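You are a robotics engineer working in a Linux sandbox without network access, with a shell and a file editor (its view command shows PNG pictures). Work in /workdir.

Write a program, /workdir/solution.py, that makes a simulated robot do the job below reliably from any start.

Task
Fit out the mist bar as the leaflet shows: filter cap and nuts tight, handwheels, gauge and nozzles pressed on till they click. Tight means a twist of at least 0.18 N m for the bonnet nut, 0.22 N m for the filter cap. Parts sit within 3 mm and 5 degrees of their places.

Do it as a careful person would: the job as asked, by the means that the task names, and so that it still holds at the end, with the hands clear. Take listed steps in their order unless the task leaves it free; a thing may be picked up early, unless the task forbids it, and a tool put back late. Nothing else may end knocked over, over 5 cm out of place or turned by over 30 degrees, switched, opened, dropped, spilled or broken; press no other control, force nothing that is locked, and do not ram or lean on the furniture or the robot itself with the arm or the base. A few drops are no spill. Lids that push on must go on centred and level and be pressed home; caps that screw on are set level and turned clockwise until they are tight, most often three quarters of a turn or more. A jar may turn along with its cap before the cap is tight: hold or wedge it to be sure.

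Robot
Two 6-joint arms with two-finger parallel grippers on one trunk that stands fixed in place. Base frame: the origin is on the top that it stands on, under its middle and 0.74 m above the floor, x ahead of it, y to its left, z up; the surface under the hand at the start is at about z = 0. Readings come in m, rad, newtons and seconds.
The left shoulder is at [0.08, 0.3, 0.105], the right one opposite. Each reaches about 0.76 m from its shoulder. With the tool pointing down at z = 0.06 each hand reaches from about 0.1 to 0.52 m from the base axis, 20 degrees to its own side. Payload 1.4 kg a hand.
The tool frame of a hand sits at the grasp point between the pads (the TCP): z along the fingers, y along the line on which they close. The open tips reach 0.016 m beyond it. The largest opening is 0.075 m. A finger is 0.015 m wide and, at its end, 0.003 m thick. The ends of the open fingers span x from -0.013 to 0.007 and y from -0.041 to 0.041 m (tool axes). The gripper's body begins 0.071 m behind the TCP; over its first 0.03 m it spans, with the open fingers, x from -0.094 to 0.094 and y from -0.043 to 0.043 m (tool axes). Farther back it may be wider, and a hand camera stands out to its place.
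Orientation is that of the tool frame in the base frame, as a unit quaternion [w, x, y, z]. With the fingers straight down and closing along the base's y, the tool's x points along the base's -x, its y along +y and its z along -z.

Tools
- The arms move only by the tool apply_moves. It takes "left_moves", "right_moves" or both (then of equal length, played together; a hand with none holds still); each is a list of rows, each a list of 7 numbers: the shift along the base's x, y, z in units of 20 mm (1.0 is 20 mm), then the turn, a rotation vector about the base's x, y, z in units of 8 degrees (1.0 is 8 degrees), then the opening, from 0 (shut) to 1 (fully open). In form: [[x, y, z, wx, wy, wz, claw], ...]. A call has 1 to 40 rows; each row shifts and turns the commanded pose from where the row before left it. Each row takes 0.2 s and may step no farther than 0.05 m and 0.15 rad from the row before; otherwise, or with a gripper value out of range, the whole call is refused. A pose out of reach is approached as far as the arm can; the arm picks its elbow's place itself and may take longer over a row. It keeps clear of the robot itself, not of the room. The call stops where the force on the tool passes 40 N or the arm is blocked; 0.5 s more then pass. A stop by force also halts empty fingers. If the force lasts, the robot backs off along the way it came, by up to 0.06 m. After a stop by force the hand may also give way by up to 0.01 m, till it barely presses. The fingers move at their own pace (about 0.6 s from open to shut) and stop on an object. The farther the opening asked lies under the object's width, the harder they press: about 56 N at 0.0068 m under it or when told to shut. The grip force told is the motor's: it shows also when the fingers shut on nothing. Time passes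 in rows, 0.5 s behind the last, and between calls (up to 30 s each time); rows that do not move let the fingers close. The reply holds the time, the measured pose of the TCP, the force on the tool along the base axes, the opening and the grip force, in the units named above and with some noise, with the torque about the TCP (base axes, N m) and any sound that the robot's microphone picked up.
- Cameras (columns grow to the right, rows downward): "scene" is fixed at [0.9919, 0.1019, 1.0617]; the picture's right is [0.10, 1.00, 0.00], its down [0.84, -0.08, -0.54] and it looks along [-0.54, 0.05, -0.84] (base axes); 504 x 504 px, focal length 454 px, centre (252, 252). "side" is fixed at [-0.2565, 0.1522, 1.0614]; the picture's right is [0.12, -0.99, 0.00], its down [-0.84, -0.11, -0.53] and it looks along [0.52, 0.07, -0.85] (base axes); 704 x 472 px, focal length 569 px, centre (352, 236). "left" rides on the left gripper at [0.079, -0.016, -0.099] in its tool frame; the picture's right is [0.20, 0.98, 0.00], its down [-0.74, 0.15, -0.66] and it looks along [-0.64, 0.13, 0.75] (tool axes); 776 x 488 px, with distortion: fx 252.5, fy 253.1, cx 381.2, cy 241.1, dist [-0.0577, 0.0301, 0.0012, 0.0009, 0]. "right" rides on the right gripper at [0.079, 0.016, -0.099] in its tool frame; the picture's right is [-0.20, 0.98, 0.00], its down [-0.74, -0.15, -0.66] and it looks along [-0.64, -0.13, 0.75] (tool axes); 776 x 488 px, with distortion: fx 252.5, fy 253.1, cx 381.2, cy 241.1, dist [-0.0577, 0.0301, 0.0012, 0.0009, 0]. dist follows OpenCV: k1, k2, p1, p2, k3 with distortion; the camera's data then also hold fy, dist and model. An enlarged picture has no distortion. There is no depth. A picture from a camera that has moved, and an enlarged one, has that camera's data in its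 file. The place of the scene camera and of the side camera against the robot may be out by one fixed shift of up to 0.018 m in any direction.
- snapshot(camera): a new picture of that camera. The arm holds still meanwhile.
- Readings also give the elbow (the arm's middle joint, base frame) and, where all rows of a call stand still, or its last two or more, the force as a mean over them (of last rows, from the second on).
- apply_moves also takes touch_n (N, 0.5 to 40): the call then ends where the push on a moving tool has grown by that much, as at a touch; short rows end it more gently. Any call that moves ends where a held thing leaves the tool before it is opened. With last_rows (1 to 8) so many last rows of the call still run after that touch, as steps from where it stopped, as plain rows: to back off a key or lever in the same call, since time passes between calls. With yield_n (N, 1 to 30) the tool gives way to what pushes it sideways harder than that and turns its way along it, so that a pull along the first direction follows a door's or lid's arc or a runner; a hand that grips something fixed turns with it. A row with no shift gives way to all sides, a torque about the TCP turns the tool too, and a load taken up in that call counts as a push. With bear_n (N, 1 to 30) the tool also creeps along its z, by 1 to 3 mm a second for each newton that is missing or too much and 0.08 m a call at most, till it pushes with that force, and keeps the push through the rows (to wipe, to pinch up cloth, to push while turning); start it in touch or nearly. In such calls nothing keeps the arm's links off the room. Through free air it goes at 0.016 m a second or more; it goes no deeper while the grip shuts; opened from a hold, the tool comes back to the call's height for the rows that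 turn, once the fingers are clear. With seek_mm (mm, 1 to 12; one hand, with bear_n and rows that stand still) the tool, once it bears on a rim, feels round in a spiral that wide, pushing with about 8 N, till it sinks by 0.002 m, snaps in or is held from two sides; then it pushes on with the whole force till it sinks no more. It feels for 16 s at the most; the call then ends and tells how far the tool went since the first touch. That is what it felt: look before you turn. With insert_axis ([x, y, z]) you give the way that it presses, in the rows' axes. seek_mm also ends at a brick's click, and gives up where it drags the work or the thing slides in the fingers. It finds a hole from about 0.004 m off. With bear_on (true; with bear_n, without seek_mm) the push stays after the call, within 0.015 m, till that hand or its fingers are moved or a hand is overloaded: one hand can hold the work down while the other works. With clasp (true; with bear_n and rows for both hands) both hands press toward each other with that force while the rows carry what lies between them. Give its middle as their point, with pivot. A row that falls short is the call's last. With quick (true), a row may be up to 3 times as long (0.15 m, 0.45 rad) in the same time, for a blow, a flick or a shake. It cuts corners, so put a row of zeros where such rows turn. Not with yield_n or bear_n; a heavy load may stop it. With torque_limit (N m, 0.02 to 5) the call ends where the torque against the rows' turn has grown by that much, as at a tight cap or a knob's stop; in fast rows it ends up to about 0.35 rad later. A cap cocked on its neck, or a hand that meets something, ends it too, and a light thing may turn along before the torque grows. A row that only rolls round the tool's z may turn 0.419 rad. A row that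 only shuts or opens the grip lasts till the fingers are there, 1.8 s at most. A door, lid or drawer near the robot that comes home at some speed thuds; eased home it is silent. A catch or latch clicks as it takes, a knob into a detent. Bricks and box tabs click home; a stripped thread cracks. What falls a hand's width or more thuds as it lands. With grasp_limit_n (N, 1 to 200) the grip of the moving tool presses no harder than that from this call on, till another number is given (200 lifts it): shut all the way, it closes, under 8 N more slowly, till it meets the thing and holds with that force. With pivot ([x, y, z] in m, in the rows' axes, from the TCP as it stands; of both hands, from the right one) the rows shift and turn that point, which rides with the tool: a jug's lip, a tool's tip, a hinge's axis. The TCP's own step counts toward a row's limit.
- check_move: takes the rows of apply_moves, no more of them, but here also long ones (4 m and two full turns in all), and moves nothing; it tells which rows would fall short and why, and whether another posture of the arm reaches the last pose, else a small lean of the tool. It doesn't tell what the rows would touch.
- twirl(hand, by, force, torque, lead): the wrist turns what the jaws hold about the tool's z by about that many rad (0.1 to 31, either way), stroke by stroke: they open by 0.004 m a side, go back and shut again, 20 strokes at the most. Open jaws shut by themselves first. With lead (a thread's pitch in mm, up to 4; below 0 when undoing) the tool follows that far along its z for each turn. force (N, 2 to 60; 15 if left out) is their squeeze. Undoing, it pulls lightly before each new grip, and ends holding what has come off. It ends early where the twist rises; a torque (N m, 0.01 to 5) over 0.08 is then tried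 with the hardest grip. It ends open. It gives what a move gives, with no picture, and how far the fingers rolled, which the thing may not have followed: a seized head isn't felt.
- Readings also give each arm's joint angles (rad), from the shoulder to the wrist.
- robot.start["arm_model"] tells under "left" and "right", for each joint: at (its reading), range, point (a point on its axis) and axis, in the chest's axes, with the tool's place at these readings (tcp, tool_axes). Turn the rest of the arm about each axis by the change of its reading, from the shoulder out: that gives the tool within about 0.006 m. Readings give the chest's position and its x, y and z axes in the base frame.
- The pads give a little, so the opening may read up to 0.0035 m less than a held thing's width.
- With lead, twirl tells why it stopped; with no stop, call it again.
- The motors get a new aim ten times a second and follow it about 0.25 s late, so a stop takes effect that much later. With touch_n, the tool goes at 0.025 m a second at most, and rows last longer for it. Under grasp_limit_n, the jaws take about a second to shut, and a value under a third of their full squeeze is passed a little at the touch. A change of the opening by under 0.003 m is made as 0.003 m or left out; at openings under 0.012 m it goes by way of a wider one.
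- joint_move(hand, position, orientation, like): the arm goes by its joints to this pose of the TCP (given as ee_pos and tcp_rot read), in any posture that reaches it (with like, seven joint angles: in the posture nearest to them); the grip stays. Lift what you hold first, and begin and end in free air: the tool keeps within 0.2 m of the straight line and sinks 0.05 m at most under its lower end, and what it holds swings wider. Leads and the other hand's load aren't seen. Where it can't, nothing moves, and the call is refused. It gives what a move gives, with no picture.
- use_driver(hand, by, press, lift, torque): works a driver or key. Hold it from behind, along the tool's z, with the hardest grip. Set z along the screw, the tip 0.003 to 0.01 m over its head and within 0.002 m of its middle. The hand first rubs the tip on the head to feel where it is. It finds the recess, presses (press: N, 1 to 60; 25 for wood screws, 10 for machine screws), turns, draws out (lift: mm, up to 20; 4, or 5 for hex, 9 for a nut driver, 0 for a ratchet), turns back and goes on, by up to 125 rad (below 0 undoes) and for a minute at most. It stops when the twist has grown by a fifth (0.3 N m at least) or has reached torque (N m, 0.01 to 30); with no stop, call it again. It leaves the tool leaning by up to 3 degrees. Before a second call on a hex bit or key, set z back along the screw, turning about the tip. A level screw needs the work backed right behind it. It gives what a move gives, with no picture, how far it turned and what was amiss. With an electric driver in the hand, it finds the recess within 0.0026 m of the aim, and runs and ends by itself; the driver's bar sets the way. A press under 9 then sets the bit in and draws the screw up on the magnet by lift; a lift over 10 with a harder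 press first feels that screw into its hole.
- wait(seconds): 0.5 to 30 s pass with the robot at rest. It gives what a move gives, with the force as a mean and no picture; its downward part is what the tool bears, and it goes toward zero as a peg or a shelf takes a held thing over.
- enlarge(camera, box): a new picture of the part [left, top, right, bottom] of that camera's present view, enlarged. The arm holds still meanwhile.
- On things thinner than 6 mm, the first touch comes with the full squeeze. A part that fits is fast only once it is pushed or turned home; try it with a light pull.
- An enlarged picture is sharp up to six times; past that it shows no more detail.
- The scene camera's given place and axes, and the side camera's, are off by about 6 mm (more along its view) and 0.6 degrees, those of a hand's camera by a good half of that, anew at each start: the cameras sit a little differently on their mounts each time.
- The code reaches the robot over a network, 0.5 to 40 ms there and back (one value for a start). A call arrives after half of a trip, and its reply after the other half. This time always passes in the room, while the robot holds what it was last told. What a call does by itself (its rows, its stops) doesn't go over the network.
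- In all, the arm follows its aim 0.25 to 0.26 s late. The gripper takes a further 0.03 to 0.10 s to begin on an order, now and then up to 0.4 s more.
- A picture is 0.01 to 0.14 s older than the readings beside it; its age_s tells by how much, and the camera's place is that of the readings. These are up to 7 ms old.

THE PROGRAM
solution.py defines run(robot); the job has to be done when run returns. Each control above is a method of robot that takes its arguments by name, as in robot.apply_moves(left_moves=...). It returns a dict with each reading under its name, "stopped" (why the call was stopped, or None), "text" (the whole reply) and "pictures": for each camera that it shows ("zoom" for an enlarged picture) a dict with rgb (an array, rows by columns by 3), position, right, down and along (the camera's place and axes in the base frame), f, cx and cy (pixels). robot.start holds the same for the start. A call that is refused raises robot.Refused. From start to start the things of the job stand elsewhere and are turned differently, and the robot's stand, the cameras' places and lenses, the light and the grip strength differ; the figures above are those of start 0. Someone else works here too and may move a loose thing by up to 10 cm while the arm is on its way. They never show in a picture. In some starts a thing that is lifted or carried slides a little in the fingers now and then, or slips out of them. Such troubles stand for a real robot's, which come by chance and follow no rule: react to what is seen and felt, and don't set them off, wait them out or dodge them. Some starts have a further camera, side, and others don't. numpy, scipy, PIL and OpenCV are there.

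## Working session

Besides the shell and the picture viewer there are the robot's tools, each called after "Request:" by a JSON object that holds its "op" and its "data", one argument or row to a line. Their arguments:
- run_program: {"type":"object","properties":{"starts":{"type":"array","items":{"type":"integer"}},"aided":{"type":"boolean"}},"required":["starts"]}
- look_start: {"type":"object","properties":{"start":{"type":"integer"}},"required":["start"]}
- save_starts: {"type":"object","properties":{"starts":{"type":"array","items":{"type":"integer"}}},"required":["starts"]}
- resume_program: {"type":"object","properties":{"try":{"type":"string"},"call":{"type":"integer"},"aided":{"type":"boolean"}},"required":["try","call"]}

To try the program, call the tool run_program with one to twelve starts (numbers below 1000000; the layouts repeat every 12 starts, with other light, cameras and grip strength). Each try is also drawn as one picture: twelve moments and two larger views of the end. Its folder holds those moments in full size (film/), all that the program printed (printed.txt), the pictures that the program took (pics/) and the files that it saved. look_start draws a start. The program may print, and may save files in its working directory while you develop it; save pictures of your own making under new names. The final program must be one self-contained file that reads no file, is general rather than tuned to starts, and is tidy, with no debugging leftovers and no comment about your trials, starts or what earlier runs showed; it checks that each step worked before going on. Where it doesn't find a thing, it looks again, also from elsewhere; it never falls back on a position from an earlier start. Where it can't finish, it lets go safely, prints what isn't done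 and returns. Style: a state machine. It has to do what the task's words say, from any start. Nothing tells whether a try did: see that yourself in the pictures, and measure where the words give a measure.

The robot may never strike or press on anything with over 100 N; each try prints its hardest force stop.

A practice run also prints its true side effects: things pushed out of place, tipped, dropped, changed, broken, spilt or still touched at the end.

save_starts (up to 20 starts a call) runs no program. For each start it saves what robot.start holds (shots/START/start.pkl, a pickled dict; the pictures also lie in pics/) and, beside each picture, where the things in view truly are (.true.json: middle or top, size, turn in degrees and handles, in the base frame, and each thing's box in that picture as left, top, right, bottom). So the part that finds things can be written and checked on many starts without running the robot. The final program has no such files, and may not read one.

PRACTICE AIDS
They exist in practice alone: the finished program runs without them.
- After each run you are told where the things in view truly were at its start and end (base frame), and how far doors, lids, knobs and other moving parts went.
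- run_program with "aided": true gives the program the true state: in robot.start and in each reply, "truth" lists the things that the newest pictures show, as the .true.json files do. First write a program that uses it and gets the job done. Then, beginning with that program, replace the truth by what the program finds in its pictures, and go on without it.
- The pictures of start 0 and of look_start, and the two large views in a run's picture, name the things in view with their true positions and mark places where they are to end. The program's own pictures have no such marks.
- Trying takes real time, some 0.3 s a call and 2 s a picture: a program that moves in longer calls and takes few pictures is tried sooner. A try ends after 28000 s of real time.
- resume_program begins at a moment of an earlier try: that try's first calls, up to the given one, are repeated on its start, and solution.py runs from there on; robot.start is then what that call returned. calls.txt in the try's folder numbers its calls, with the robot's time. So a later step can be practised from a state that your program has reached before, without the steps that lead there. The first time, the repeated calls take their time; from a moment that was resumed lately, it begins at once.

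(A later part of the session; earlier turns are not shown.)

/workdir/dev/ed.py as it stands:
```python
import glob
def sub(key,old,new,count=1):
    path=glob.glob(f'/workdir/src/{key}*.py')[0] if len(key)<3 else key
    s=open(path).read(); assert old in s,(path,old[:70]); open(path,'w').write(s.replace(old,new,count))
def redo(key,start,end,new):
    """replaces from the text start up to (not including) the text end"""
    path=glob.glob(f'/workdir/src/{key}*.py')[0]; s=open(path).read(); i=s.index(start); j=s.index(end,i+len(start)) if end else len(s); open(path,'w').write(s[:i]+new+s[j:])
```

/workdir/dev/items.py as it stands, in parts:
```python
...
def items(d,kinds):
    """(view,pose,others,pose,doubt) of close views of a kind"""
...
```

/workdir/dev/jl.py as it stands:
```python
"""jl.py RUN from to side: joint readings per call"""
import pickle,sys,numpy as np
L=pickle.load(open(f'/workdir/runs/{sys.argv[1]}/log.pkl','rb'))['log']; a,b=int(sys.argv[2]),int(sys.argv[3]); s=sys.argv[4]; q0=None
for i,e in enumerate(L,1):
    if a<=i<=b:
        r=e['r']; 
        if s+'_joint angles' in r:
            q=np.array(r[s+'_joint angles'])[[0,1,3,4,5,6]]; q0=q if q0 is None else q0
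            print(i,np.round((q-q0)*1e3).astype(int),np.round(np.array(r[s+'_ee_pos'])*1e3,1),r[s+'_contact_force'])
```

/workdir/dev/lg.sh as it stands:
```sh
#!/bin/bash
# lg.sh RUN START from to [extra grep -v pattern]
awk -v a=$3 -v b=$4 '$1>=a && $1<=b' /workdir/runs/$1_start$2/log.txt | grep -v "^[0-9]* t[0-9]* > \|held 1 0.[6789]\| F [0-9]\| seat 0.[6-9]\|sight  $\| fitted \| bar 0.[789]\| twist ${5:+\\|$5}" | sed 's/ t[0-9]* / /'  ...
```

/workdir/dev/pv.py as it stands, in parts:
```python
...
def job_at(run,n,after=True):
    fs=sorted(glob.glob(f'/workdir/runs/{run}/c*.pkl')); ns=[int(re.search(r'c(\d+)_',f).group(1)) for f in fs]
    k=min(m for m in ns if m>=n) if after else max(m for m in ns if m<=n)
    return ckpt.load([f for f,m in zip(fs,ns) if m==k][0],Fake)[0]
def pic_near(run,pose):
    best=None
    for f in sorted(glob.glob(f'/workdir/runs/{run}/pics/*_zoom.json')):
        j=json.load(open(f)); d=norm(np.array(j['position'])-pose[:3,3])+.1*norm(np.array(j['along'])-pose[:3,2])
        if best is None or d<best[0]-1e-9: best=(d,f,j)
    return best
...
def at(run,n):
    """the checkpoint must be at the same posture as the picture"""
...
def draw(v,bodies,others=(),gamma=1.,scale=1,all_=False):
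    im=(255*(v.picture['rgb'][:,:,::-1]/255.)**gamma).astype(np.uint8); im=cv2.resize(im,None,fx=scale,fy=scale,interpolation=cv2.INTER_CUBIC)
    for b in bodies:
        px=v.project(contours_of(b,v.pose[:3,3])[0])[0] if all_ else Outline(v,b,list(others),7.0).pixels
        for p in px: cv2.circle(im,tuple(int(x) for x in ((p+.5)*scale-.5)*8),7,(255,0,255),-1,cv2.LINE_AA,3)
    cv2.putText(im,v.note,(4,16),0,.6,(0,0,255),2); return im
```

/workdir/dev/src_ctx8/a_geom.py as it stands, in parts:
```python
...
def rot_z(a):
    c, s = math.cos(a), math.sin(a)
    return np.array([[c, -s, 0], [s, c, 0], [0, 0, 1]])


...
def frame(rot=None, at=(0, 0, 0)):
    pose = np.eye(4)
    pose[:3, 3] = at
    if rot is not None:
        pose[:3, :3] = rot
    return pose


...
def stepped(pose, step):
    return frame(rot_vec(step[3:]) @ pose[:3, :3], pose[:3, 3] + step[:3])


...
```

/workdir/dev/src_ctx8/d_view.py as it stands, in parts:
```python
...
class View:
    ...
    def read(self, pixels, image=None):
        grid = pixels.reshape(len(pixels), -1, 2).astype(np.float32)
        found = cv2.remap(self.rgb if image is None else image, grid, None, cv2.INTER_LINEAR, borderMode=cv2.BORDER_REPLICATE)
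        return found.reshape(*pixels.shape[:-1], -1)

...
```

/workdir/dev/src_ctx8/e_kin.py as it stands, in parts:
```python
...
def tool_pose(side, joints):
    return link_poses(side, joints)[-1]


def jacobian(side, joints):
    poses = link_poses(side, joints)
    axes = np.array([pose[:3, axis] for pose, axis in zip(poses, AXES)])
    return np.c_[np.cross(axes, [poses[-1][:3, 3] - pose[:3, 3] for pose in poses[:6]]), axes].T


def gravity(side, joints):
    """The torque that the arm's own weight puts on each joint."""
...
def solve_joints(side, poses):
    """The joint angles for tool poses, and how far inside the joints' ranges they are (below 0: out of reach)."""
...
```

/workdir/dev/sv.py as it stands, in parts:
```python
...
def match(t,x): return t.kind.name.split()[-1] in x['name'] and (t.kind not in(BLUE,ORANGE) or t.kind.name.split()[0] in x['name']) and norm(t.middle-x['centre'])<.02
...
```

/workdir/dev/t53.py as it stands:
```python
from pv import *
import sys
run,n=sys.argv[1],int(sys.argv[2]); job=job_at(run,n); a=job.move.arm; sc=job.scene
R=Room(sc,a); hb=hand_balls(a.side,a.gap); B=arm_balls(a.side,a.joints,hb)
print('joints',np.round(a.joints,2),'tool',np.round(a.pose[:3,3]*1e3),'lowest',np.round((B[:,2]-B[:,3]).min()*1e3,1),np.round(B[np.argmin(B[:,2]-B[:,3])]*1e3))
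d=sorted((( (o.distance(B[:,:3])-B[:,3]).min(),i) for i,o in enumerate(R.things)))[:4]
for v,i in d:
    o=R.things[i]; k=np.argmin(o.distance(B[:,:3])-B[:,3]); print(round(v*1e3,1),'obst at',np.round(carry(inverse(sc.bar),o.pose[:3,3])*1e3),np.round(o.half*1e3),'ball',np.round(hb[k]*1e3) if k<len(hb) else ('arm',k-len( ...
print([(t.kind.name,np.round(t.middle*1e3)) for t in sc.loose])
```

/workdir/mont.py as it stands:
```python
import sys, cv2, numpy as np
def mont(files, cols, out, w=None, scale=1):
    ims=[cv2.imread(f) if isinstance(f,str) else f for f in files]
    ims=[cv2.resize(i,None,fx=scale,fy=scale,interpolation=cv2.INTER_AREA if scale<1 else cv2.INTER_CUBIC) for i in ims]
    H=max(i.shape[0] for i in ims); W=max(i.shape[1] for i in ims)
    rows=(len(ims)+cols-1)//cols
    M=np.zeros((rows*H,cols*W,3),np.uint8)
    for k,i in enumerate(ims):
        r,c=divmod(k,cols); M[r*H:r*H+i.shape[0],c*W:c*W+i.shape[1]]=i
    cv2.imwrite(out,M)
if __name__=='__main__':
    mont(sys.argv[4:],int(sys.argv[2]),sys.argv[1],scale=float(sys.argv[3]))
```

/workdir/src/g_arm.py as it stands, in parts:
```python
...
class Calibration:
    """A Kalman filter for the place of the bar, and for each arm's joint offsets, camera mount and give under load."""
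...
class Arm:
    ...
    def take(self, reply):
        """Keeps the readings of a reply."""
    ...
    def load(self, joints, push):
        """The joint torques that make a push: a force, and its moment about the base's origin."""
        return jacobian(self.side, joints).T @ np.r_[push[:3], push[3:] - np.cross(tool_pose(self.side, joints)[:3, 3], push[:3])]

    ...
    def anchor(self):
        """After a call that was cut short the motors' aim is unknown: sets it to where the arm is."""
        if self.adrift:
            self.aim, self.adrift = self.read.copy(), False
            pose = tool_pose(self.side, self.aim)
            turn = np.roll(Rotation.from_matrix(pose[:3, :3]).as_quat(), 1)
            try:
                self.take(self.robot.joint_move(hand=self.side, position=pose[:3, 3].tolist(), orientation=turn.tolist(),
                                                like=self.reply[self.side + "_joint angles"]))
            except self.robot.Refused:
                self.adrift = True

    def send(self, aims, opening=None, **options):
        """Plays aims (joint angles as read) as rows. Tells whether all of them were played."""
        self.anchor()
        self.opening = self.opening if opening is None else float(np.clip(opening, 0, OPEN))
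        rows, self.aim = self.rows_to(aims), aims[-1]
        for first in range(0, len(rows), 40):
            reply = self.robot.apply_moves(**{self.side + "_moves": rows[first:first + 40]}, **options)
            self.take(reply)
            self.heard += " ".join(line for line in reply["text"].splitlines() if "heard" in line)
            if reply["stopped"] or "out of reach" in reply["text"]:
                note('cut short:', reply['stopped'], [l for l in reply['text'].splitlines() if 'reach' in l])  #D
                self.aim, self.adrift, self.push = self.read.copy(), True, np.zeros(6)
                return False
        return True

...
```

```bash
cd /workdir/dev; cat > t55.py <<'EOF'
from pv import *
D={}
for run in sys.argv[1:]:
    for f in sorted(glob.glob(f'/workdir/runs/{run}/c*.pkl')):
        name=re.match(r'.*c(\d+)_(\w+).pkl',f).group(2)
        if name not in('aim','align','inspect','bring','put_down','grasp','enter'): continue
        job=ckpt.load(f,Fake)[0]; a=job.move.arm
        if np.abs(a.push).max()>0 or a.adrift: continue
        D.setdefault((run,a.side),[]).append((name,a.aim+a.lead-a.read,a.lead.copy(),gravity(a.side,a.read),a.read.copy()))
pickle.dump(D,open('/tmp/lag.pkl','wb'))
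EOF
python t55.py 036_start0 036_start4 036_start1 036_start6 034_start6; cat > t56.py <<'EOF'
from pv import *
D=pickle.load(open('/tmp/lag.pkl','rb'))
for names in (('aim',),('inspect','bring')):
  print(names)
  for k,rows in D.items():
    rows=[r for r in rows if r[0] in names]
    if len(rows)<14: continue
    lag,lead,G,q=(np.array([r[i] for r in rows]) for i in(1,2,3,4)); out=[]
    for j in range(6):
        w=np.sign(lead[:,j]); m=w!=0; fr=(FRICTION+FRICTION_PER_LOAD*abs(G))[:,j]
        if (w>0).sum()<2 or (w<0).sum()<2:
            out.append('  one-way %.2f  '%np.median((lag[:,j]*w/fr)[m]) if m.any() else '-'); continue
        A=np.c_[w*fr,np.ones(len(w))*1e-3][m]; x=np.linalg.lstsq(A,lag[m,j],rcond=None)[0]; out.append('%.2f s%+.0f r%.0f'%(x[0],x[1],1e3*np.std(lag[m,j]-A@x)))
    print(k[0][-6:],k[1][0],len(rows),' | '.join(out))
EOF
python t56.py
```

```text
Traceback (most recent call last):
  File "/workdir/dev/t55.py", line 7, in <module>
    job=ckpt.load(f,Fake)[0]; a=job.move.arm
        ~~~~~~~~~^^^^^^^^
  File "/workdir/dev/ckpt.py", line 28, in load
    return U(open(path,'rb')).load()
           ~~~~~~~~~~~~~~~~~~~~~~~^^
EOFError: Ran out of input
Traceback (most recent call last):
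  File "/workdir/dev/t56.py", line 2, in <module>
    D=pickle.load(open('/tmp/lag.pkl','rb'))
                  ~~~~^^^^^^^^^^^^^^^^^^^^^
FileNotFoundError: [Errno 2] No such file or directory: '/tmp/lag.pkl'
```

```bash
cd /workdir/dev; df -h /workdir | tail -1; du -sh ../runs; find ../runs/036* -name "c*.pkl" -size 0 | head -5;  find ../runs/036* -name "c*.pkl" -size 0 | wc -l; ls -la ../runs/036_start0/c0255*; python - <<'EOF'
from ed import *
sub('/workdir/dev/t55.py',"        job=ckpt.load(f,Fake)[0]; a=job.move.arm\n","        try: job=ckpt.load(f,Fake)[0]; a=job.move.arm\n        except Exception: continue\n")
EOF
python t55.py 036_start0 036_start4 036_start1 036_start6 034_start6; python t56.py
```

```text
/dev/vda        252G   14G   68G  17% /
13G	../runs
0
-rw-r--r-- 1 agent agent 6174317 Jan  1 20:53 ../runs/036_start0/c0255_accept.pkl
-rw-r--r-- 1 agent agent 3938104 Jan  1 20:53 ../runs/036_start0/c0255_approach.pkl
-rw-r--r-- 1 agent agent 6174315 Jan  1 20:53 ../runs/036_start0/c0255_choose.pkl
('aim',)
start0 l 21 1.26 s+2 r5 | 0.97 s-4 r9 | 0.72 s+7 r18 | 0.94 s-7 r14 | 0.73 s+1 r3 | 0.93 s-5 r5
start4 r 23 1.13 s+1 r3 | 0.73 s+0 r5 | 0.72 s+2 r10 | 0.84 s-3 r6 | 0.82 s+0 r4 | 0.74 s-0 r5
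start1 l 39 1.30 s-1 r6 | 0.95 s-1 r7 | 0.71 s+2 r11 | 0.56 s-2 r9 | 0.80 s+2 r4 | 1.12 s-1 r7
start6 r 25 1.11 s-1 r2 | 0.84 s-1 r4 | 0.72 s-0 r9 | 0.69 s-1 r6 | 0.99 s-0 r4 | 0.98 s-2 r3
('inspect', 'bring')
start0 l 42   one-way 1.33   | 0.91 s-6 r7 |   one-way 0.34   |   one-way 0.45   |   one-way 0.76   |   one-way 0.34  
start4 r 34   one-way 0.96   | 0.94 s-2 r6 |   one-way 1.10   |   one-way 1.14   |   one-way 0.87   |   one-way 0.83  
start1 l 33 - | 1.18 s-2 r9 |   one-way 1.02   |   one-way 0.94   | - | -
start6 r 37 - | 0.98 s-3 r4 |   one-way 1.20   |   one-way 1.18   | - | -
```

```bash
cd /workdir/dev; cat > t57.py <<'EOF'
from pv import *
D=pickle.load(open('/tmp/lag.pkl','rb'))
for k in (('036_start0','left'),('036_start4','right')):
    print(k)
    rows=[r for r in D[k] if r[0] in('inspect',)]
    for name,lag,lead,G,q in rows: print(name[:4],np.round(lag*1e3).astype(int),np.sign(lead).astype(int),'fr',np.round((FRICTION+FRICTION_PER_LOAD*abs(G))*1e3).astype(int)[1:4],np.round(q,1))
EOF
python t57.py
```

```text
('036_start0', 'left')
insp [  3  27 -26  21   0   1] [ 0  1 -1  1  0  0] fr [27 18 15] [-0.   0.6  0.9  1.1 -0.  -0.1]
insp [  3 -23 -30  28   4   2] [ 0 -1 -1  1  0  0] fr [22 19 18] [0.1 0.2 1.9 0.1 0.6 0.2]
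insp [ 3 16 -5 13  4  2] [ 0  1 -1  1  0  0] fr [26 18 16] [0.1 0.5 1.2 0.9 0.4 0.5]
insp [ 1 13  0  7  3  0] [ 0  1 -1  1  0  0] fr [25 17 12] [-0.3  0.5  1.1  1.3 -0.1 -0.3]
insp [ 1 15 -4  5  2 -4] [ 0  1 -1  1  0  0] fr [25 17 11] [-0.4  0.5  1.1  1.4  0.  -0.1]
insp [ -1 -32  -6   7   2  -5] [ 0 -1 -1  1  0  0] fr [20 18 13] [-0.6  0.2  1.5  1.  -0.2 -0.7]
insp [  0 -26  -6   9   2  -6] [ 0 -1 -1  1  0  0] fr [20 18 13] [-0.8  0.2  1.5  1.1 -0.3 -0.9]
insp [-3 19 -8 10  2 -9] [ 0  1 -1  1  0  0] fr [24 18 13] [-0.3  0.5  1.2  1.2 -0.1 -0.5]
insp [-3 17  7 -8  3 -9] [ 0  1 -1  1  0  0] fr [24 17 10] [-0.4  0.5  1.2  1.4 -0.  -1.3]
insp [ -1   8  19  -9   1 -10] [ 0  1 -1  1  0  0] fr [23 17 10] [-0.5  0.4  1.2  1.4 -0.  -1.3]
insp [  1  13   8  -3  -1 -12] [ 0  1 -1  1  0  0] fr [24 17 10] [-0.8  0.5  1.2  1.4 -0.  -0.8]
insp [ 2 22 -1  1  0 -9] [ 0  1 -1  1  0  0] fr [25 17 12] [-0.3  0.5  1.1  1.2 -0.  -0.3]
insp [ 4 15 10 -8  0 -7] [ 0  1 -1  1  0  0] fr [25 17 11] [-0.4  0.5  1.1  1.4  0.  -0.1]
insp [  2  -5  14 -11  -2  -5] [ 0  0 -1  1  0  0] fr [21 17 10] [-0.5  0.3  1.4  1.4  0.  -2. ]
insp [  3  -8  15 -14   0  -8] [ 0  0 -1  1  0  0] fr [21 17 10] [-0.9  0.3  1.5  1.4  0.   1.8]
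insp [  3 -21   0  -3   1  -4] [ 0 -1 -1  1  0  0] fr [20 19 19] [0.  0.1 2.  0.1 0.6 0.4]
insp [  4  34 -35  31  -2  -3] [ 0  1 -1  1  0  0] fr [27 18 14] [-0.4  0.7  0.9  1.2 -0.1 -0.4]
('036_start4', 'right')
insp [  1 -21 -14  12   3   3] [ 0 -1 -1  1  0  0] fr [19 17 11] [0.3 0.2 1.6 1.3 0.  0.6]
insp [  0 -17 -22  16   1   2] [ 0 -1 -1  1  0  0] fr [19 17 10] [-0.2  0.2  1.6  1.4 -0.  -1.1]
insp [  2 -20 -19  15   3   2] [ 0 -1 -1  1  0  0] fr [17 18 12] [ 0.1  0.   1.8  1.1 -0.   0.1]
insp [  0 -14 -20  18   0   1] [ 0 -1 -1  1  0  0] fr [12 18 16] [-0.3 -0.3  2.2  0.7 -0.4 -0.5]
insp [  1 -17 -19  12   2   3] [ 0 -1 -1  1  0  0] fr [21 17 11] [ 0.5  0.3  1.4  1.5 -0.  -0.8]
insp [  0 -24 -13  12   0   1] [ 0 -1 -1  1  0  0] fr [19 17 10] [-0.5  0.2  1.6  1.3 -0.   1.1]
insp [  5 -22 -12  10   0   0] [ 0 -1 -1  1  0  0] fr [16 17 10] [-0.1  0.   1.8  1.3 -0.1  1.6]
insp [ -1 -16 -17  11   0  -1] [ 0 -1 -1  1  0  0] fr [16 17 11] [-0.3  0.   1.8  1.3 -0.1  1.6]
insp [  1 -18 -11   4   0   0] [ 0 -1 -1  1  0  0] fr [18 17 10] [ 0.5  0.1  1.7  1.3 -0.  -1.3]
insp [  1 -17 -19   9  -3  -2] [ 0 -1 -1  1  0  0] fr [19 17 10] [-0.2  0.2  1.6  1.4 -0.  -1.1]
insp [  1 -20 -18  11  -2   0] [ 0 -1 -1  1  0  0] fr [19 17 10] [ 0.2  0.2  1.6  1.3 -0.  -0.8]
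insp [  2 -16 -18  14  -1   0] [ 0 -1 -1  1  0  0] fr [16 18 13] [-0.1 -0.   1.8  1.1 -0.  -0.1]
insp [  7 -13 -33  32   3   2] [ 0 -1 -1  1  0  0] fr [15 19 18] [ 0.2 -0.2  2.2  0.3 -0.3 -0.2]
insp [  4 -20 -17  15  -5   2] [ 0 -1 -1  1  0  0] fr [20 18 13] [ 0.1  0.2  1.6  1.  -0.1 -0.2]
insp [  3 -21 -12  15  -3   0] [ 0 -1 -1  1  0  0] fr [15 18 16] [-0.3 -0.1  2.1  0.5 -0.6 -0.6]
```

```bash
cd /workdir/dev; cat > t58.py <<'EOF'
from pv import *
run,side=sys.argv[1:3]; a,b=int(sys.argv[3]),int(sys.argv[4])
D=pickle.load(open(f'/workdir/runs/{run}/log.pkl','rb')); L=D['log']
class Rb: start=D['start']
arm=Arm(Rb,side,Calibration()); P=tool_pose(side,arm.read); out=[]
for e in L:
    k=e['args']; r=e['r']
    if e['name']=='joint_move' and k['hand']==side:
        P=frame(Rotation.from_quat(np.roll(k['orientation'],-1)).as_matrix(),k['position']); arm.take(r); out.append(f"{e['n']} ANCHOR"); continue
    if e['name']!='apply_moves' or side+'_moves' not in k: continue
    Ps=[P]
    for row in k[side+'_moves']: Ps.append(stepped(Ps[-1],np.array(row[:6])*np.repeat([.02,8*DEG],3)))
    P=Ps[-1]; Q,ins=solve_joints(side,np.array(Ps)); before=arm.read; arm.take(r)
    if not a<=e['n']<=b: continue
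    if ins.min()<0.0: out.append(f"{e['n']} beyond {ins.min():.3f} j{np.argmin(np.minimum(Q-LOWEST,HIGHEST-Q).min(0))+1}")
    if len(Q)<8: continue
    way=np.sign(Q[-2]-Q[-1])*(abs(Q[-2]-Q[-1])>3e-3); mv=(arm.read-before)*way
    if (mv[1:4]>.015).all():
        G=gravity(side,arm.read); d=Q[-2]-arm.read-way*(FRICTION+FRICTION_PER_LOAD*abs(G)); d[[0,4,5]]=0; c=jacobian(side,arm.read)@d; rad=rot_z(arm.read[0])
        out.append(f"{e['n']} r{c[:3]@rad[:,0]*1e3:+.0f} z{c[2]*1e3:+.0f} p{c[3:]@rad[:,1]*1e3:+.0f}")
print(' | '.join(out))
EOF
python t58.py 036_start0 left 0 1300; echo; python t58.py 036_start4 right 0 1200
```

```text
1 r+1 z+2 p-2 | 5 r+0 z+1 p-7 | 8 r-1 z+2 p-6 | 11 r+1 z+2 p-10 | 14 r-0 z+3 p-5 | 16 r+0 z+3 p-12 | 18 r+0 z+2 p-9 | 20 r+0 z+2 p-3 | 23 r-0 z+0 p-3 | 44 r+0 z+3 p-4 | 47 r+0 z+3 p-4 | 53 r-2 z+1 p-4 | 62 r+3 z+1 p-8 | 64 r+1 z+1 p-4 | 66 r+2 z+3 p-8 | 68 r+0 z-3 p+4 | 82 r+2 z-8 p+13 | 83 r-9 z-13 p+61 | 93 r-0 z+2 p-3 | 95 r-2 z-2 p+19 | 121 r-2 z-5 p+20 | 128 r+1 z+3 p-3 | 133 r+1 z+3 p-2 | 137 r+1 z+1 p-2 | 152 r+1 z+3 p-2 | 154 r+1 z+4 p-5 | 171 r+2 z-3 p-1 | 173 r-10 z-15 p+63 | 175 r-8 z-11 p+51 | 176 r-2 z-6 p+22 | 181 r-8 z-12 p+51 | 182 r-10 z-14 p+64 | 183 r-10 z-12 p+55 | 184 r-6 z-8 p+41 | 185 r-2 z-6 p+17 | 190 r-7 z-12 p+42 | 191 r-10 z-15 p+61 | 192 r-10 z-13 p+58 | 193 r-6 z-9 p+36 | 194 r-3 z-7 p+27 | 199 r-9 z-13 p+45 | 200 r-11 z-16 p+64 | 201 r-11 z-14 p+55 | 202 r-7 z-10 p+43 | 203 r-2 z-8 p+19 | 208 r-8 z-12 p+43 | 209 r-11 z-15 p+60 | 210 r-10 z-13 p+53 | 211 r-6 z-10 p+40 | 212 r-2 z-8 p+19 | 217 r-8 z-15 p+44 | 218 r-11 z-17 p+59 | 219 r-10 z-15 p+53 | 220 r-7 z-12 p+42 | 221 r-3 z-9 p+20 | 226 r-9 z-10 p+40 | 227 r-11 z-12 p+51 | 228 r-10 z-10 p+41 | 229 r-6 z-7 p+30 | 230 r-2 z-5 p+13 | 235 r-10 z-9 p+43 | 236 r-12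 z-11 p+55 | 237 r-11 z-9 p+49 | 238 r-6 z-6 p+27 | 239 r-1 z-4 p+4 | 242 beyond -0.033 j4 | 244 r-10 z-14 p+47 | 245 r-13 z-17 p+63 | 246 r-12 z-15 p+63 | 251 r-10 z-17 p+54 | 256 r-2 z+3 p-9 | 258 r+1 z+2 p-12 | 260 r-1 z+4 p-13 | 262 r-2 z+4 p-10 | 277 r+1 z-8 p-2 | 287 r-3 z+0 p-0 | 289 r-0 z-1 p-9 | 291 r+0 z-0 p-5 | 293 r+0 z+1 p-7 | 295 r-1 z+1 p-4 | 307 r+1 z-9 p+3 | 308 r-1 z-8 p+17 | 316 r-1 z+0 p-3 | 318 r+1 z+1 p-8 | 320 r+0 z+2 p-5 | 322 r-1 z+2 p-4 | 324 r+1 z+1 p-10 | 337 r+2 z-8 p+6 | 338 r-7 z-11 p+38 | 349 r-0 z+4 p-10 | 351 r+1 z+2 p-7 | 353 r-1 z+0 p+2 | 355 r-0 z+1 p-12 | 366 r+2 z-10 p+10 | 367 r-6 z-10 p+31 | 380 r+1 z-2 p-8 | 382 r-0 z-1 p-4 | 384 r-2 z+1 p-8 | 387 r-1 z+0 p-9 | 401 r+1 z+1 p-17 | 405 r-4 z-7 p+26 | 407 r-4 z-5 p+14 | 408 r-2 z-5 p+6 | 409 r-0 z-4 p+0 | 414 r-2 z-9 p+13 | 415 r-2 z-9 p+17 | 416 r-3 z-9 p+23 | 417 r-3 z-7 p+17 | 418 r-2 z-7 p+15 | 419 r-1 z-7 p+6 | 422 r-2 z-1 p-4 | 424 r-2 z-10 p+15 | 425 r-2 z-11 p+22 | 426 r-3 z-11 p+28 | 427 r-3 z-9 p+19 | 428 r-2 z-8 p+15 | 429 r-1 z-8 p+6 | 432 r-1 z-1 p-7 | 434 r-2 z-10 p+18 | 435 r-3 z-10 p+21 | 436 r-3 z-11 p+27 | 437 r-3 z-8 p+18 | 438 r-2 z-8 p+17 | 439 r-2 z-8 p+12 | 442 r-1 z-1 p-3 | 444 r-2 z-10 p+15 | 445 r-3 z-10 p+20 | 446 r-3 z-11 p+26 | 447 r-3 z-9 p+21 | 448 r-3 z-8 p+17 | 449 r-2 z-8 p+16 | 452 r-2 z-1 p-5 | 454 r-2 z-10 p+17 | 455 r-3 z-11 p+25 | 456 r-4 z-11 p+31 | 457 r-4 z-9 p+24 | 458 r-3 z-8 p+17 | 459 r-2 z-7 p+15 | 462 r-2 z-1 p-5 | 464 r-2 z-11 p+17 | 465 r-2 z-11 p+19 | 470 r-4 z-11 p+29 | 477 r+2 z-1 p-1 | 486 r+1 z+1 p+1 | 488 r-2 z-1 p+0 | 493 r+0 z+0 p-5 | 504 r-1 z+2 p-9 | 508 r-4 z-7 p+19 | 510 r-3 z-6 p+19 | 511 r-3 z-6 p+18 | 512 r-3 z-6 p+20 | 515 r-10 z+10 p-12 | 516 beyond -0.032 j6 | 516 r-0 z-0 p-8 | 517 beyond -0.019 j6 | 518 beyond -0.019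 j6 | 518 r-4 z-9 p+18 | 519 r-4 z-8 p+20 | 523 r-2 z-8 p+21 | 524 r-3 z-8 p+22 | 525 r-4 z-8 p+22 | 529 beyond -0.033 j6 | 529 r-0 z-1 p-7 | 530 beyond -0.019 j6 | 531 beyond -0.019 j6 | 531 r-5 z-9 p+18 | 532 r-3 z-9 p+16 | 537 r-3 z-9 p+21 | 541 r-10 z+8 p-11 | 542 beyond -0.033 j6 | 542 r+0 z-1 p-6 | 543 beyond -0.020 j6 | 544 beyond -0.020 j6 | 544 r-5 z-9 p+19 | 549 r-2 z-9 p+13 | 550 r-3 z-9 p+22 | 554 r-9 z+7 p-11 | 555 beyond -0.036 j6 | 555 r-2 z-2 p-9 | 556 beyond -0.021 j6 | 557 beyond -0.021 j6 | 557 r-4 z-8 p+16 | 562 r-2 z-8 p+12 | 563 r-3 z-7 p+13 | 567 r-7 z+8 p-17 | 568 beyond -0.039 j6 | 568 r-0 z-3 p-6 | 569 beyond -0.024 j6 | 570 beyond -0.024 j6 | 570 r-2 z-9 p+6 | 581 r+1 z-4 p-6 | 583 r+1 z-4 p-7 | 589 r+0 z-3 p-3 | 599 r+1 z-3 p-4 | 612 r-1 z-3 p-8 | 617 r-1 z-5 p-1 | 620 r-3 z-8 p+15 | 621 r-3 z-8 p+15 | 625 beyond -0.032 j6 | 625 r-2 z-3 p-4 | 626 beyond -0.019 j6 | 627 beyond -0.019 j6 | 627 r-2 z-8 p+1 | 628 r-1 z-7 p-1 | 632 r-2 z-10 p+9 | 638 beyond -0.034 j6 | 638 r-2 z-3 p-3 | 639 beyond -0.020 j6 | 640 beyond -0.020 j6 | 640 r-2 z-7 p+1 | 645 r-3 z-10 p+11 | 646 r-3 z-10 p+16 | 651 beyond -0.036 j6 | 651 r-2 z-2 p-2 | 652 beyond -0.021 j6 | 653 beyond -0.021 j6 | 653 r-2 z-6 p-2 | 658 r-3 z-9 p+8 | 659 r-4 z-9 p+15 | 664 beyond -0.039 j6 | 664 r-2 z-3 p-1 | 665 beyond -0.023 j6 | 666 beyond -0.023 j6 | 666 r-2 z-6 p+0 | 669 r+3 z-6 p-22 | 672 r-4 z-9 p+15 | 677 beyond -0.040 j6 | 677 r-2 z-3 p-1 | 678 beyond -0.023 j6 | 679 beyond -0.023 j6 | 679 r-0 z-5 p-9 | 690 r-2 z-5 p-9 | 692 r-1 z-4 p-7 | 694 r-3 z-4 p-2 | 697 r-4 z-2 p-4 | 725 r-2 z-3 p-5 | 727 r-2 z-2 p-11 | 731 r-3 z-2 p-3 | 735 r-2 z-3 p-12 | 746 r-2 z-3 p-15 | 753 r-5 z-7 p+14 | 754 r-5 z-8 p+16 | 758 beyond -0.038 j6 | 758 r-5 z-5 p+9 | 759 beyond -0.022 j6 | 760 beyond -0.022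 j6 | 766 r-5 z-12 p+23 | 771 beyond -0.039 j6 | 771 r-4 z-4 p+5 | 772 beyond -0.022 j6 | 773 beyond -0.022 j6 | 774 r+5 z-6 p-28 | 784 beyond -0.039 j6 | 784 r-3 z-3 p-1 | 785 beyond -0.022 j6 | 786 beyond -0.022 j6 | 793 r-6 z-9 p+23 | 797 beyond -0.038 j6 | 797 r-2 z-2 p-4 | 798 beyond -0.022 j6 | 799 beyond -0.022 j6 | 799 r+3 z-5 p-13 | 805 r-5 z-8 p+20 | 806 r-6 z-9 p+21 | 810 beyond -0.039 j6 | 810 r-2 z-2 p-5 | 811 beyond -0.022 j6 | 812 beyond -0.022 j6 | 812 r+2 z-4 p-14 | 825 r+2 z-2 p-7 | 827 r+0 z-2 p-2 | 829 r+0 z-1 p-10 | 832 r+1 z-1 p-8 | 848 r-1 z+0 p-8 | 850 r-0 z-1 p-7 | 874 r-1 z-4 p+1 | 882 r+1 z-3 p-4 | 884 r+2 z-5 p-4 | 891 r+1 z-3 p-3 | 893 r-1 z-2 p-3 | 896 r-0 z-1 p-9 | 904 r-0 z-4 p-5 | 911 r-1 z-3 p-2 | 916 r+3 z-2 p-10 | 918 r+1 z-2 p+0 | 931 r-1 z-3 p-8 | 940 r-3 z-6 p+11 | 944 r-0 z-5 p+2 | 964 r-0 z-3 p-14 | 977 r-1 z-5 p-9 | 990 r-1 z+1 p-0 | 992 r+1 z+1 p-8 | 999 r+1 z-1 p-8 | 1015 r-0 z-2 p-12 | 1023 r-1 z-3 p-4 | 1025 r-4 z-6 p+3 | 1027 r+1 z-5 p-9 | 1033 r-2 z-4 p-9 | 1056 r-1 z-6 p-14 | 1058 r-1 z-3 p-22 | 1060 r-2 z-5 p-15 | 1079 r+0 z-4 p-16 | 1081 r-1 z-1 p-13 | 1099 r-2 z-4 p-30 | 1120 r-3 z-5 p-1 | 1121 r-1 z-3 p-20 | 1123 r+2 z-4 p+6 | 1125 r+2 z-4 p+2 | 1134 r-0 z-4 p+16 | 1138 r+0 z-5 p-8 | 1143 r+0 z-4 p-6 | 1145 r-2 z-8 p+2 | 1163 beyond -0.003 j4 | 1164 beyond -0.015 j4 | 1165 beyond -0.015 j4 | 1166 ANCHOR | 1167 beyond -0.081 j3 | 1168 beyond -0.071 j3 | 1168 r+1 z+2 p-8 | 1170 beyond -0.016 j4 | 1170 r+1 z+3 p-12 | 1179 r-4 z-18 p+54 | 1190 r-4 z-18 p+54 | 1203 r-1 z+2 p-1 | 1218 r-1 z+2 p-1 | 1220 r-0 z+1 p-3 | 1224 r-1 z+1 p-0 | 1226 r-2 z-1 p+5 | 1239 r+2 z-3 p+1 | 1240 r-8 z-18 p+62 | 1246 r-1 z+1 p+6 | 1249 r+0 z-1 p+0

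2 r+1 z+1 p-4 | 5 r+1 z+1 p-7 | 8 r-0 z+1 p-10 | 11 r+1 z+2 p-8 | 16 r+0 z+1 p-3 | 24 r-0 z+1 p+3 | 57 r+1 z+2 p-5 | 60 r-1 z+1 p-2 | 268 r+0 z+1 p-6 | 270 r+2 z+2 p-6 | 272 r-0 z+1 p-1 | 275 r-0 z+3 p-4 | 290 r+2 z-8 p+11 | 304 r+2 z+3 p-9 | 306 r-0 z+2 p-2 | 309 r-0 z+2 p-9 | 318 r+1 z-6 p+5 | 331 r+2 z+4 p-8 | 337 r+1 z+2 p-10 | 348 r+2 z-8 p+13 | 349 r-5 z-9 p+33 | 360 r-2 z+1 p+6 | 367 r+1 z+3 p-3 | 369 r+1 z+5 p-7 | 371 r-0 z+3 p-12 | 381 r+1 z-6 p+10 | 390 r-0 z+1 p-2 | 392 r-0 z+4 p-8 | 394 r+1 z+1 p-8 | 396 r-1 z+2 p+1 | 408 r+1 z+1 p-11 | 412 r-1 z-3 p+4 | 413 r+1 z-3 p-1 | 415 r+2 z-4 p+2 | 416 r+1 z-4 p+6 | 422 r-2 z-3 p+9 | 423 r+1 z-3 p-7 | 424 r+4 z-4 p-12 | 426 r+4 z-4 p-11 | 427 r+2 z-3 p-6 | 433 r-2 z-3 p+13 | 434 r+1 z-3 p+0 | 435 r+3 z-3 p-9 | 437 r+4 z-4 p-8 | 438 r+2 z-3 p-4 | 444 r-2 z-4 p+10 | 445 r+1 z-4 p-3 | 446 r+4 z-4 p-10 | 448 r+4 z-5 p-10 | 449 r+3 z-4 p+1 | 455 r-2 z-3 p+10 | 456 r+1 z-3 p+1 | 457 r+3 z-3 p-7 | 459 r+4 z-4 p-10 | 460 r+2 z-3 p-3 | 466 r-2 z-4 p+16 | 467 r+1 z-4 p+1 | 468 r+3 z-4 p-5 | 470 r+5 z-5 p-14 | 471 r+3 z-4 p-2 | 477 r-2 z-3 p+14 | 478 r+3 z-3 p-13 | 483 r+4 z-3 p-9 | 486 r+0 z-1 p+3 | 488 r+2 z+0 p-4 | 490 r+3 z+1 p-3 | 492 r+1 z+1 p+6 | 495 r-1 z+2 p-7 | 508 r+0 z+0 p-14 | 512 r-3 z-4 p+12 | 513 r-2 z-3 p+11 | 515 r+1 z-5 p+5 | 516 r-0 z-5 p+11 | 517 r-2 z-5 p+15 | 518 r-4 z-5 p+24 | 521 r-0 z+4 p-35 | 522 r+1 z+1 p-15 | 524 r-4 z-3 p+11 | 525 r-0 z-2 p-3 | 526 r+2 z-3 p-9 | 528 r+4 z-4 p-11 | 529 r+2 z-4 p-2 | 530 r-2 z-3 p+10 | 531 r-6 z-4 p+27 | 534 r-1 z+3 p-32 | 535 r+0 z+1 p-12 | 537 r-3 z-3 p+11 | 538 r-0 z-3 p-2 | 539 r+2 z-3 p-11 | 541 r+5 z-4 p-13 | 542 r+2 z-4 p-5 | 543 r-2 z-4 p+10 | 544 r-6 z-4 p+25 | 547 r-0 z+4 p-37 | 548 r+1 z+1 p-10 | 550 r-4 z-3 p+11 | 551 r-1 z-3 p+1 | 552 r+1 z-3 p-4 | 554 r+3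 z-4 p-11 | 555 r+1 z-3 p-2 | 556 r-2 z-3 p+9 | 557 r-5 z-3 p+22 | 560 r-1 z+4 p-38 | 561 r+0 z+1 p-12 | 563 r-5 z-3 p+12 | 564 r-2 z-3 p+4 | 565 r-0 z-3 p+0 | 567 r+2 z-4 p-8 | 568 r-3 z-4 p+18 | 573 r-4 z-5 p+25 | 576 r-2 z+1 p+1 | 583 r-1 z+2 p-5 | 600 r+1 z+1 p-12 | 604 r-0 z-3 p-0 | 607 r+2 z-3 p+2 | 608 r-1 z-3 p+5 | 609 r-3 z-3 p+15 | 612 r-1 z+4 p-34 | 613 r+1 z+1 p-9 | 615 r-2 z-3 p+9 | 616 r+2 z-3 p-10 | 617 r+4 z-3 p-15 | 619 r+5 z-4 p-17 | 620 r+3 z-3 p-5 | 621 r-1 z-2 p+14 | 622 r-4 z-3 p+23 | 625 r-0 z+4 p-36 | 626 r+1 z+1 p-8 | 628 r-2 z-3 p+11 | 629 r+1 z-3 p-5 | 630 r+4 z-3 p-16 | 632 r+5 z-4 p-18 | 633 r+2 z-3 p-6 | 634 r-1 z-2 p+9 | 635 r-4 z-3 p+16 | 638 r+0 z+4 p-31 | 639 r+1 z+2 p-8 | 641 r-2 z-3 p+8 | 642 r+1 z-3 p-2 | 643 r+3 z-3 p-13 | 645 r+4 z-3 p-14 | 646 r+2 z-2 p-7 | 647 r-2 z-2 p+6 | 648 r-4 z-2 p+18 | 651 r-1 z+4 p-32 | 652 r+1 z+2 p-6 | 654 r-2 z-2 p+11 | 655 r+1 z-2 p-6 | 656 r+3 z-2 p-17 | 659 r+3 z-1 p-14 | 660 r-1 z-1 p+0 | 661 r-6 z-2 p+22 | 664 r-1 z+1 p-0 | 666 r-5 z-6 p+26 | 669 r-1 z+0 p-1 | 674 r-0 z+0 p-8 | 676 r-2 z+1 p-1 | 678 r-2 z+3 p-10 | 687 r-1 z+1 p-7 | 691 r-3 z-2 p+6 | 692 r-2 z-2 p+0 | 694 r-1 z-4 p+7 | 695 r-2 z-4 p+13 | 696 r-4 z-4 p+22 | 699 r-1 z+4 p-35 | 700 r+0 z+1 p-11 | 702 r-3 z-2 p+9 | 703 r-1 z-1 p-3 | 704 r+1 z-2 p-6 | 706 r+2 z-3 p-6 | 707 r-0 z-3 p+4 | 708 r-3 z-2 p+14 | 709 r-6 z-3 p+22 | 712 r-0 z+3 p-33 | 713 r+1 z+2 p-11 | 715 r-3 z-2 p+11 | 716 r-0 z-2 p-3 | 717 r+1 z-2 p-5 | 719 r+2 z-3 p-4 | 720 r+0 z-3 p+3 | 721 r-3 z-2 p+16 | 722 r-6 z-3 p+25 | 725 r-0 z+3 p-31 | 726 r+1 z+1 p-13 | 728 r-3 z-3 p+12 | 729 r-1 z-3 p+4 | 730 r+1 z-3 p-2 | 732 r+2 z-4 p-4 | 733 r+0 z-4 p+4 | 734 r-3 z-3 p+13 | 735 r-5 z-4 p+23 | 738 r-0 z+2 p-33 | 739 r+2 z-0 p-11 | 741 r-3 z-3 p+16 | 742 r-1 z-3 p+5 | 743 r+0 z-3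 p-1 | 745 r+2 z-5 p-3 | 746 r+0 z-4 p+0 | 747 r-3 z-4 p+14 | 748 r-7 z-5 p+31 | 751 r-1 z-1 p+1 | 753 r-7 z-7 p+40 | 756 r-0 z-0 p+1 | 759 r-2 z+1 p-1 | 767 r+0 z+0 p+2 | 780 r+1 z-0 p-5 | 789 r-2 z-2 p+9 | 791 r+3 z+2 p-14 | 793 r+1 z+0 p-1 | 808 r+2 z-0 p-8 | 820 r+4 z+0 p-9 | 822 r+1 z+1 p-3 | 824 r+1 z-1 p-3 | 827 r+3 z+1 p-13 | 837 r+2 z-0 p-14 | 847 r+3 z+1 p-6 | 862 r+3 z+2 p-10 | 873 r+1 z+1 p-2 | 908 r+2 z+1 p-10 | 919 r+1 z-0 p-11 | 926 r-1 z-0 p-2 | 929 r-1 z+1 p+0 | 932 r+2 z+2 p-15 | 934 r+2 z+1 p-6 | 936 r-2 z+1 p-2 | 939 r+2 z+3 p-5 | 953 r+3 z-4 p-0 | 963 r+1 z+3 p+2 | 979 r-0 z+1 p-11 | 982 r-1 z+1 p-2 | 988 r-1 z+0 p-3 | 991 r-1 z+1 p-6 | 995 r+1 z+2 p-9 | 997 r-1 z+1 p-4 | 1002 r+2 z+1 p-4 | 1005 r+2 z+0 p-15 | 1007 r-1 z+0 p+2 | 1015 r+1 z+2 p-3 | 1019 r-2 z+0 p-2 | 1026 r+1 z+5 p-13 | 1050 r-0 z+2 p-1 | 1052 r-1 z+3 p-5 | 1054 r+3 z+3 p-6 | 1067 r+2 z-5 p+4 | 1076 r-2 z-0 p+1 | 1078 r+1 z+2 p-11 | 1080 r-2 z+1 p-1 | 1082 r+1 z-1 p-5 | 1086 r+2 z-3 p-12 | 1092 r-1 z-0 p+3 | 1095 r+1 z+0 p-0 | 1099 r+2 z-0 p-11 | 1101 r-1 z-1 p+4 | 1104 r-1 z-1 p+2 | 1107 r-1 z+1 p-5 | 1118 r+1 z-6 p+2 | 1131 r-1 z-2 p+5
```

```bash
cd /workdir
dev/lg.sh 036 0 1247 1316 "   dip" | cut -c1-130 | head -48; dev/lg.sh 036 4 964 974 | cut -c1-130
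```

```text
1247 INSPECT blue nozzle felt True seen True [0.4 -0.3 0.2] [-0.5 0.1] TRUE [0. 2.] z[ 35. 115.] yaw -12.0 tilt 0
1247 FITTED blue nozzle
1247 MOVE orange nozzle [218.5 -12.6 9.4] right tilt 75 h [0. 0. 61.6] skew 0 cost 9.9 seat [70. 66. 35.3]
1252 again orange nozzle 0 0.602 0.765 [-2.5 4.5 -2. ]
1252 seen [-2.4 4.9 -2.1] blur 0.998 arm off [2.4 -4. 4.4 10.6 -1.6 1. ]
1253 down [-1.7 -1.3 0.6 -4.3 6.3 -4.4]
1254 gap 18.7 width 20 force 55.3 [-0.2 0.9 -0.1 3.3 -0.6 0.9]
1259 bar None None slip [0. 0. -0.]
1260 held 1 0.55 19 [-0.5 1. 4.7 -4.1 -70.8 14.4]
1260 seat 0 0 [0. 0. 0.]
1260 sight [-3.6 -6.6 22.4 61.3 48. ] TRUE [1. 2.] z[ 62. 144.] yaw -112.0 tilt 5
1262 held 1 0.58 27 [-0.9 -0.7 4.2 4. -59.7 -11. ]
1262 seat 0.05 4 [0.2 0.7 -2.6]
1262 sight [-4. -0. 17.3 58.6 20.6] TRUE [2. 9.] z[ 59. 139.] yaw -112.0 tilt 1
1264 held 1 0.53 28 [0. 0.2 -0.3 -0.9 5.5 1.4]
1264 seat 0.05 5 [0.2 0.3 -1.1]
1264 sight [0.6 0.3 19.6 -2.5 16.3] TRUE [ 5. 10.] z[ 61. 142.] yaw -112.0 tilt 2
1270 nudged [-1. 0.6 21.2 5.5 14.8]
1275 dipped [0.3 0.4 7.6 -19.4 19.3] depth 6.84
1282 cut short: stopped in row 7 (right hand): the arm was blocked; the commanded pose is now the measured one []
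1284 cut short: stopped in row 12 (right hand): the arm was blocked; the commanded pose is now the measured one []
1286 cut short: stopped in row 13 (right hand): the arm was blocked; the commanded pose is now the measured one []
1288 cut short: stopped in row 13 (right hand): the arm was blocked; the commanded pose is now the measured one []
1290 cut short: stopped in row 12 (right hand): the arm was blocked; the commanded pose is now the measured one []
1292 cut short: stopped in row 13 (right hand): the arm was blocked; the commanded pose is now the measured one []
1297 seat 0.2 17 [1. -3.9 -0.4]
1297 INSPECT orange nozzle felt False seen False [0. 0. 1.1] [0. 0.] 
1299 LOST 0
1306 MOVE orange nozzle [417. -17.3 9. ] right tilt 97.5 h [0. 0. 38.] skew 0 cost 22 table [97.3 4.8 7.3]
1310 again orange nozzle 0 0 0.175 [0. 0. 0.]
1310 again orange nozzle 0.012 0 0.702 [-10.1 -2.6 0. ]
1310 again orange nozzle None 0.432 0.672 [-8.4 -3.5 2.3]
1310 seen [-9.9 -3. 0. ] blur 1.36 arm off [10.1 3.2 1.5 -1.2 -6.7 21.1]
1310 MOVE orange nozzle [407.2 -20.3 9. ] right tilt 97.5 h [0. 0. 65.3] skew 0 cost 17.3 table [200.6 77.9 7.3]
1312 again orange nozzle 0 0 0.557 [0. 0. 0.]
1312 again orange nozzle 0.012 0 0.708 [0.4 -1.1 0. ]
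1312 again orange nozzle None 0.465 0.694 [3.3 -2.8 6.6]
1312 seen [0.9 -1.8 0. ] blur 1.36 arm off [-0.4 1.7 0.9 0.1 -4. 10.2]
1312 MOVE orange nozzle [408. -21.8 9. ] right tilt 97.5 h [0. 0. 65.3] skew 0 cost 18.8 table [212.1 100.4 7.3]
1314 again orange nozzle 0 0 0.673 [0. 0. 0.]
1314 again orange nozzle 0.012 0 0.758 [0. 1.5 0. ]
1314 again orange nozzle None 0 0.721 [1.3 3. 2.8]
1314 seen [0. 1.5 0. ] blur 1.36 arm off [-2.1 -2.4 -4.2 -8.9 13.8 -0.2]
1314 MOVE orange nozzle [408. -20.3 9. ] right tilt 97.5 h [0. 0. 65.3] skew 0 cost 18.3 table [120.3 56.3 7.3]
1316 again orange nozzle 0 0 0.689 [0. 0. 0.]
1316 again orange nozzle 0.012 0 0.717 [-2.2 -0.7 0. ]
1316 again orange nozzle None 0.676 0.899 [3.6 5.2 -13.2]
1316 seen [3.1 4.2 -9.5] blur 1.06 arm off [-2. -4.8 9.3 -38.1 42.1 7.9]
964 INSPECT blue nozzle felt True seen True [0.1 -0.4 -0.1] [-0.2 0.6] TRUE [-6. -3.] z[ 35. 115.] yaw 43.0 tilt 1
964 FITTED blue nozzle
964 MOVE blue nozzle [299.5 -293.8 9.1] right tilt 67.5 h [0. 0. 65.3] skew 0 cost 12.5 table [160.1 -91.5 0. ]
966 again blue nozzle 0 0.806 0.929 [-0.8 -1.2 -3.2]
966 seen [-0.3 -0.4 0.3] blur 0.991 arm off [-0.8 1.2 -2.6 48.9 -0.1 -1.6]
966 MOVE blue nozzle [299. -294.8 7.9] right tilt 67.5 h [0. 0. 65.3] skew 0 cost 12 table [210.1 -92.3 0. ]
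968 again blue nozzle 0 0.53 0.941 [-0.2 -2.4 1.9]
968 seen [1.5 -4.6 -6.5] blur 1.02 arm off [-2.3 4.6 6.6 -117.4 17.5 -29.7]
968 MOVE blue nozzle [298.4 -294.7 9.4] right tilt 90 h [0. 0. 38.] skew 0 cost 16.8 table [281. -514.3 7.3]
971 again blue nozzle 0 0.649 0.795 [-0.4 0.3 1.5]
971 seen [-0.5 0.4 1.9] blur 1.03 arm off [1.4 -1.1 -0. 7. -5.1 3. ]
971 MOVE blue nozzle [297.9 -294.4 11.2] right tilt 90 h [0. 0. 65.3] skew 0 cost 13.7 table [290.6 -691.4 7.3]
973 again blue nozzle 0 0.618 0.862 [1.5 -3.8 -6.1]
973 seen [1.5 -3.8 -6.4] blur 1 arm off [-1.6 5.3 5.4 -11.2 3.5 2.9]
973 no move for blue nozzle [array([ 299.9155, -297.6952,    4.9142]), array([ 299.4559, -298.145 ,    4.9249])]
```

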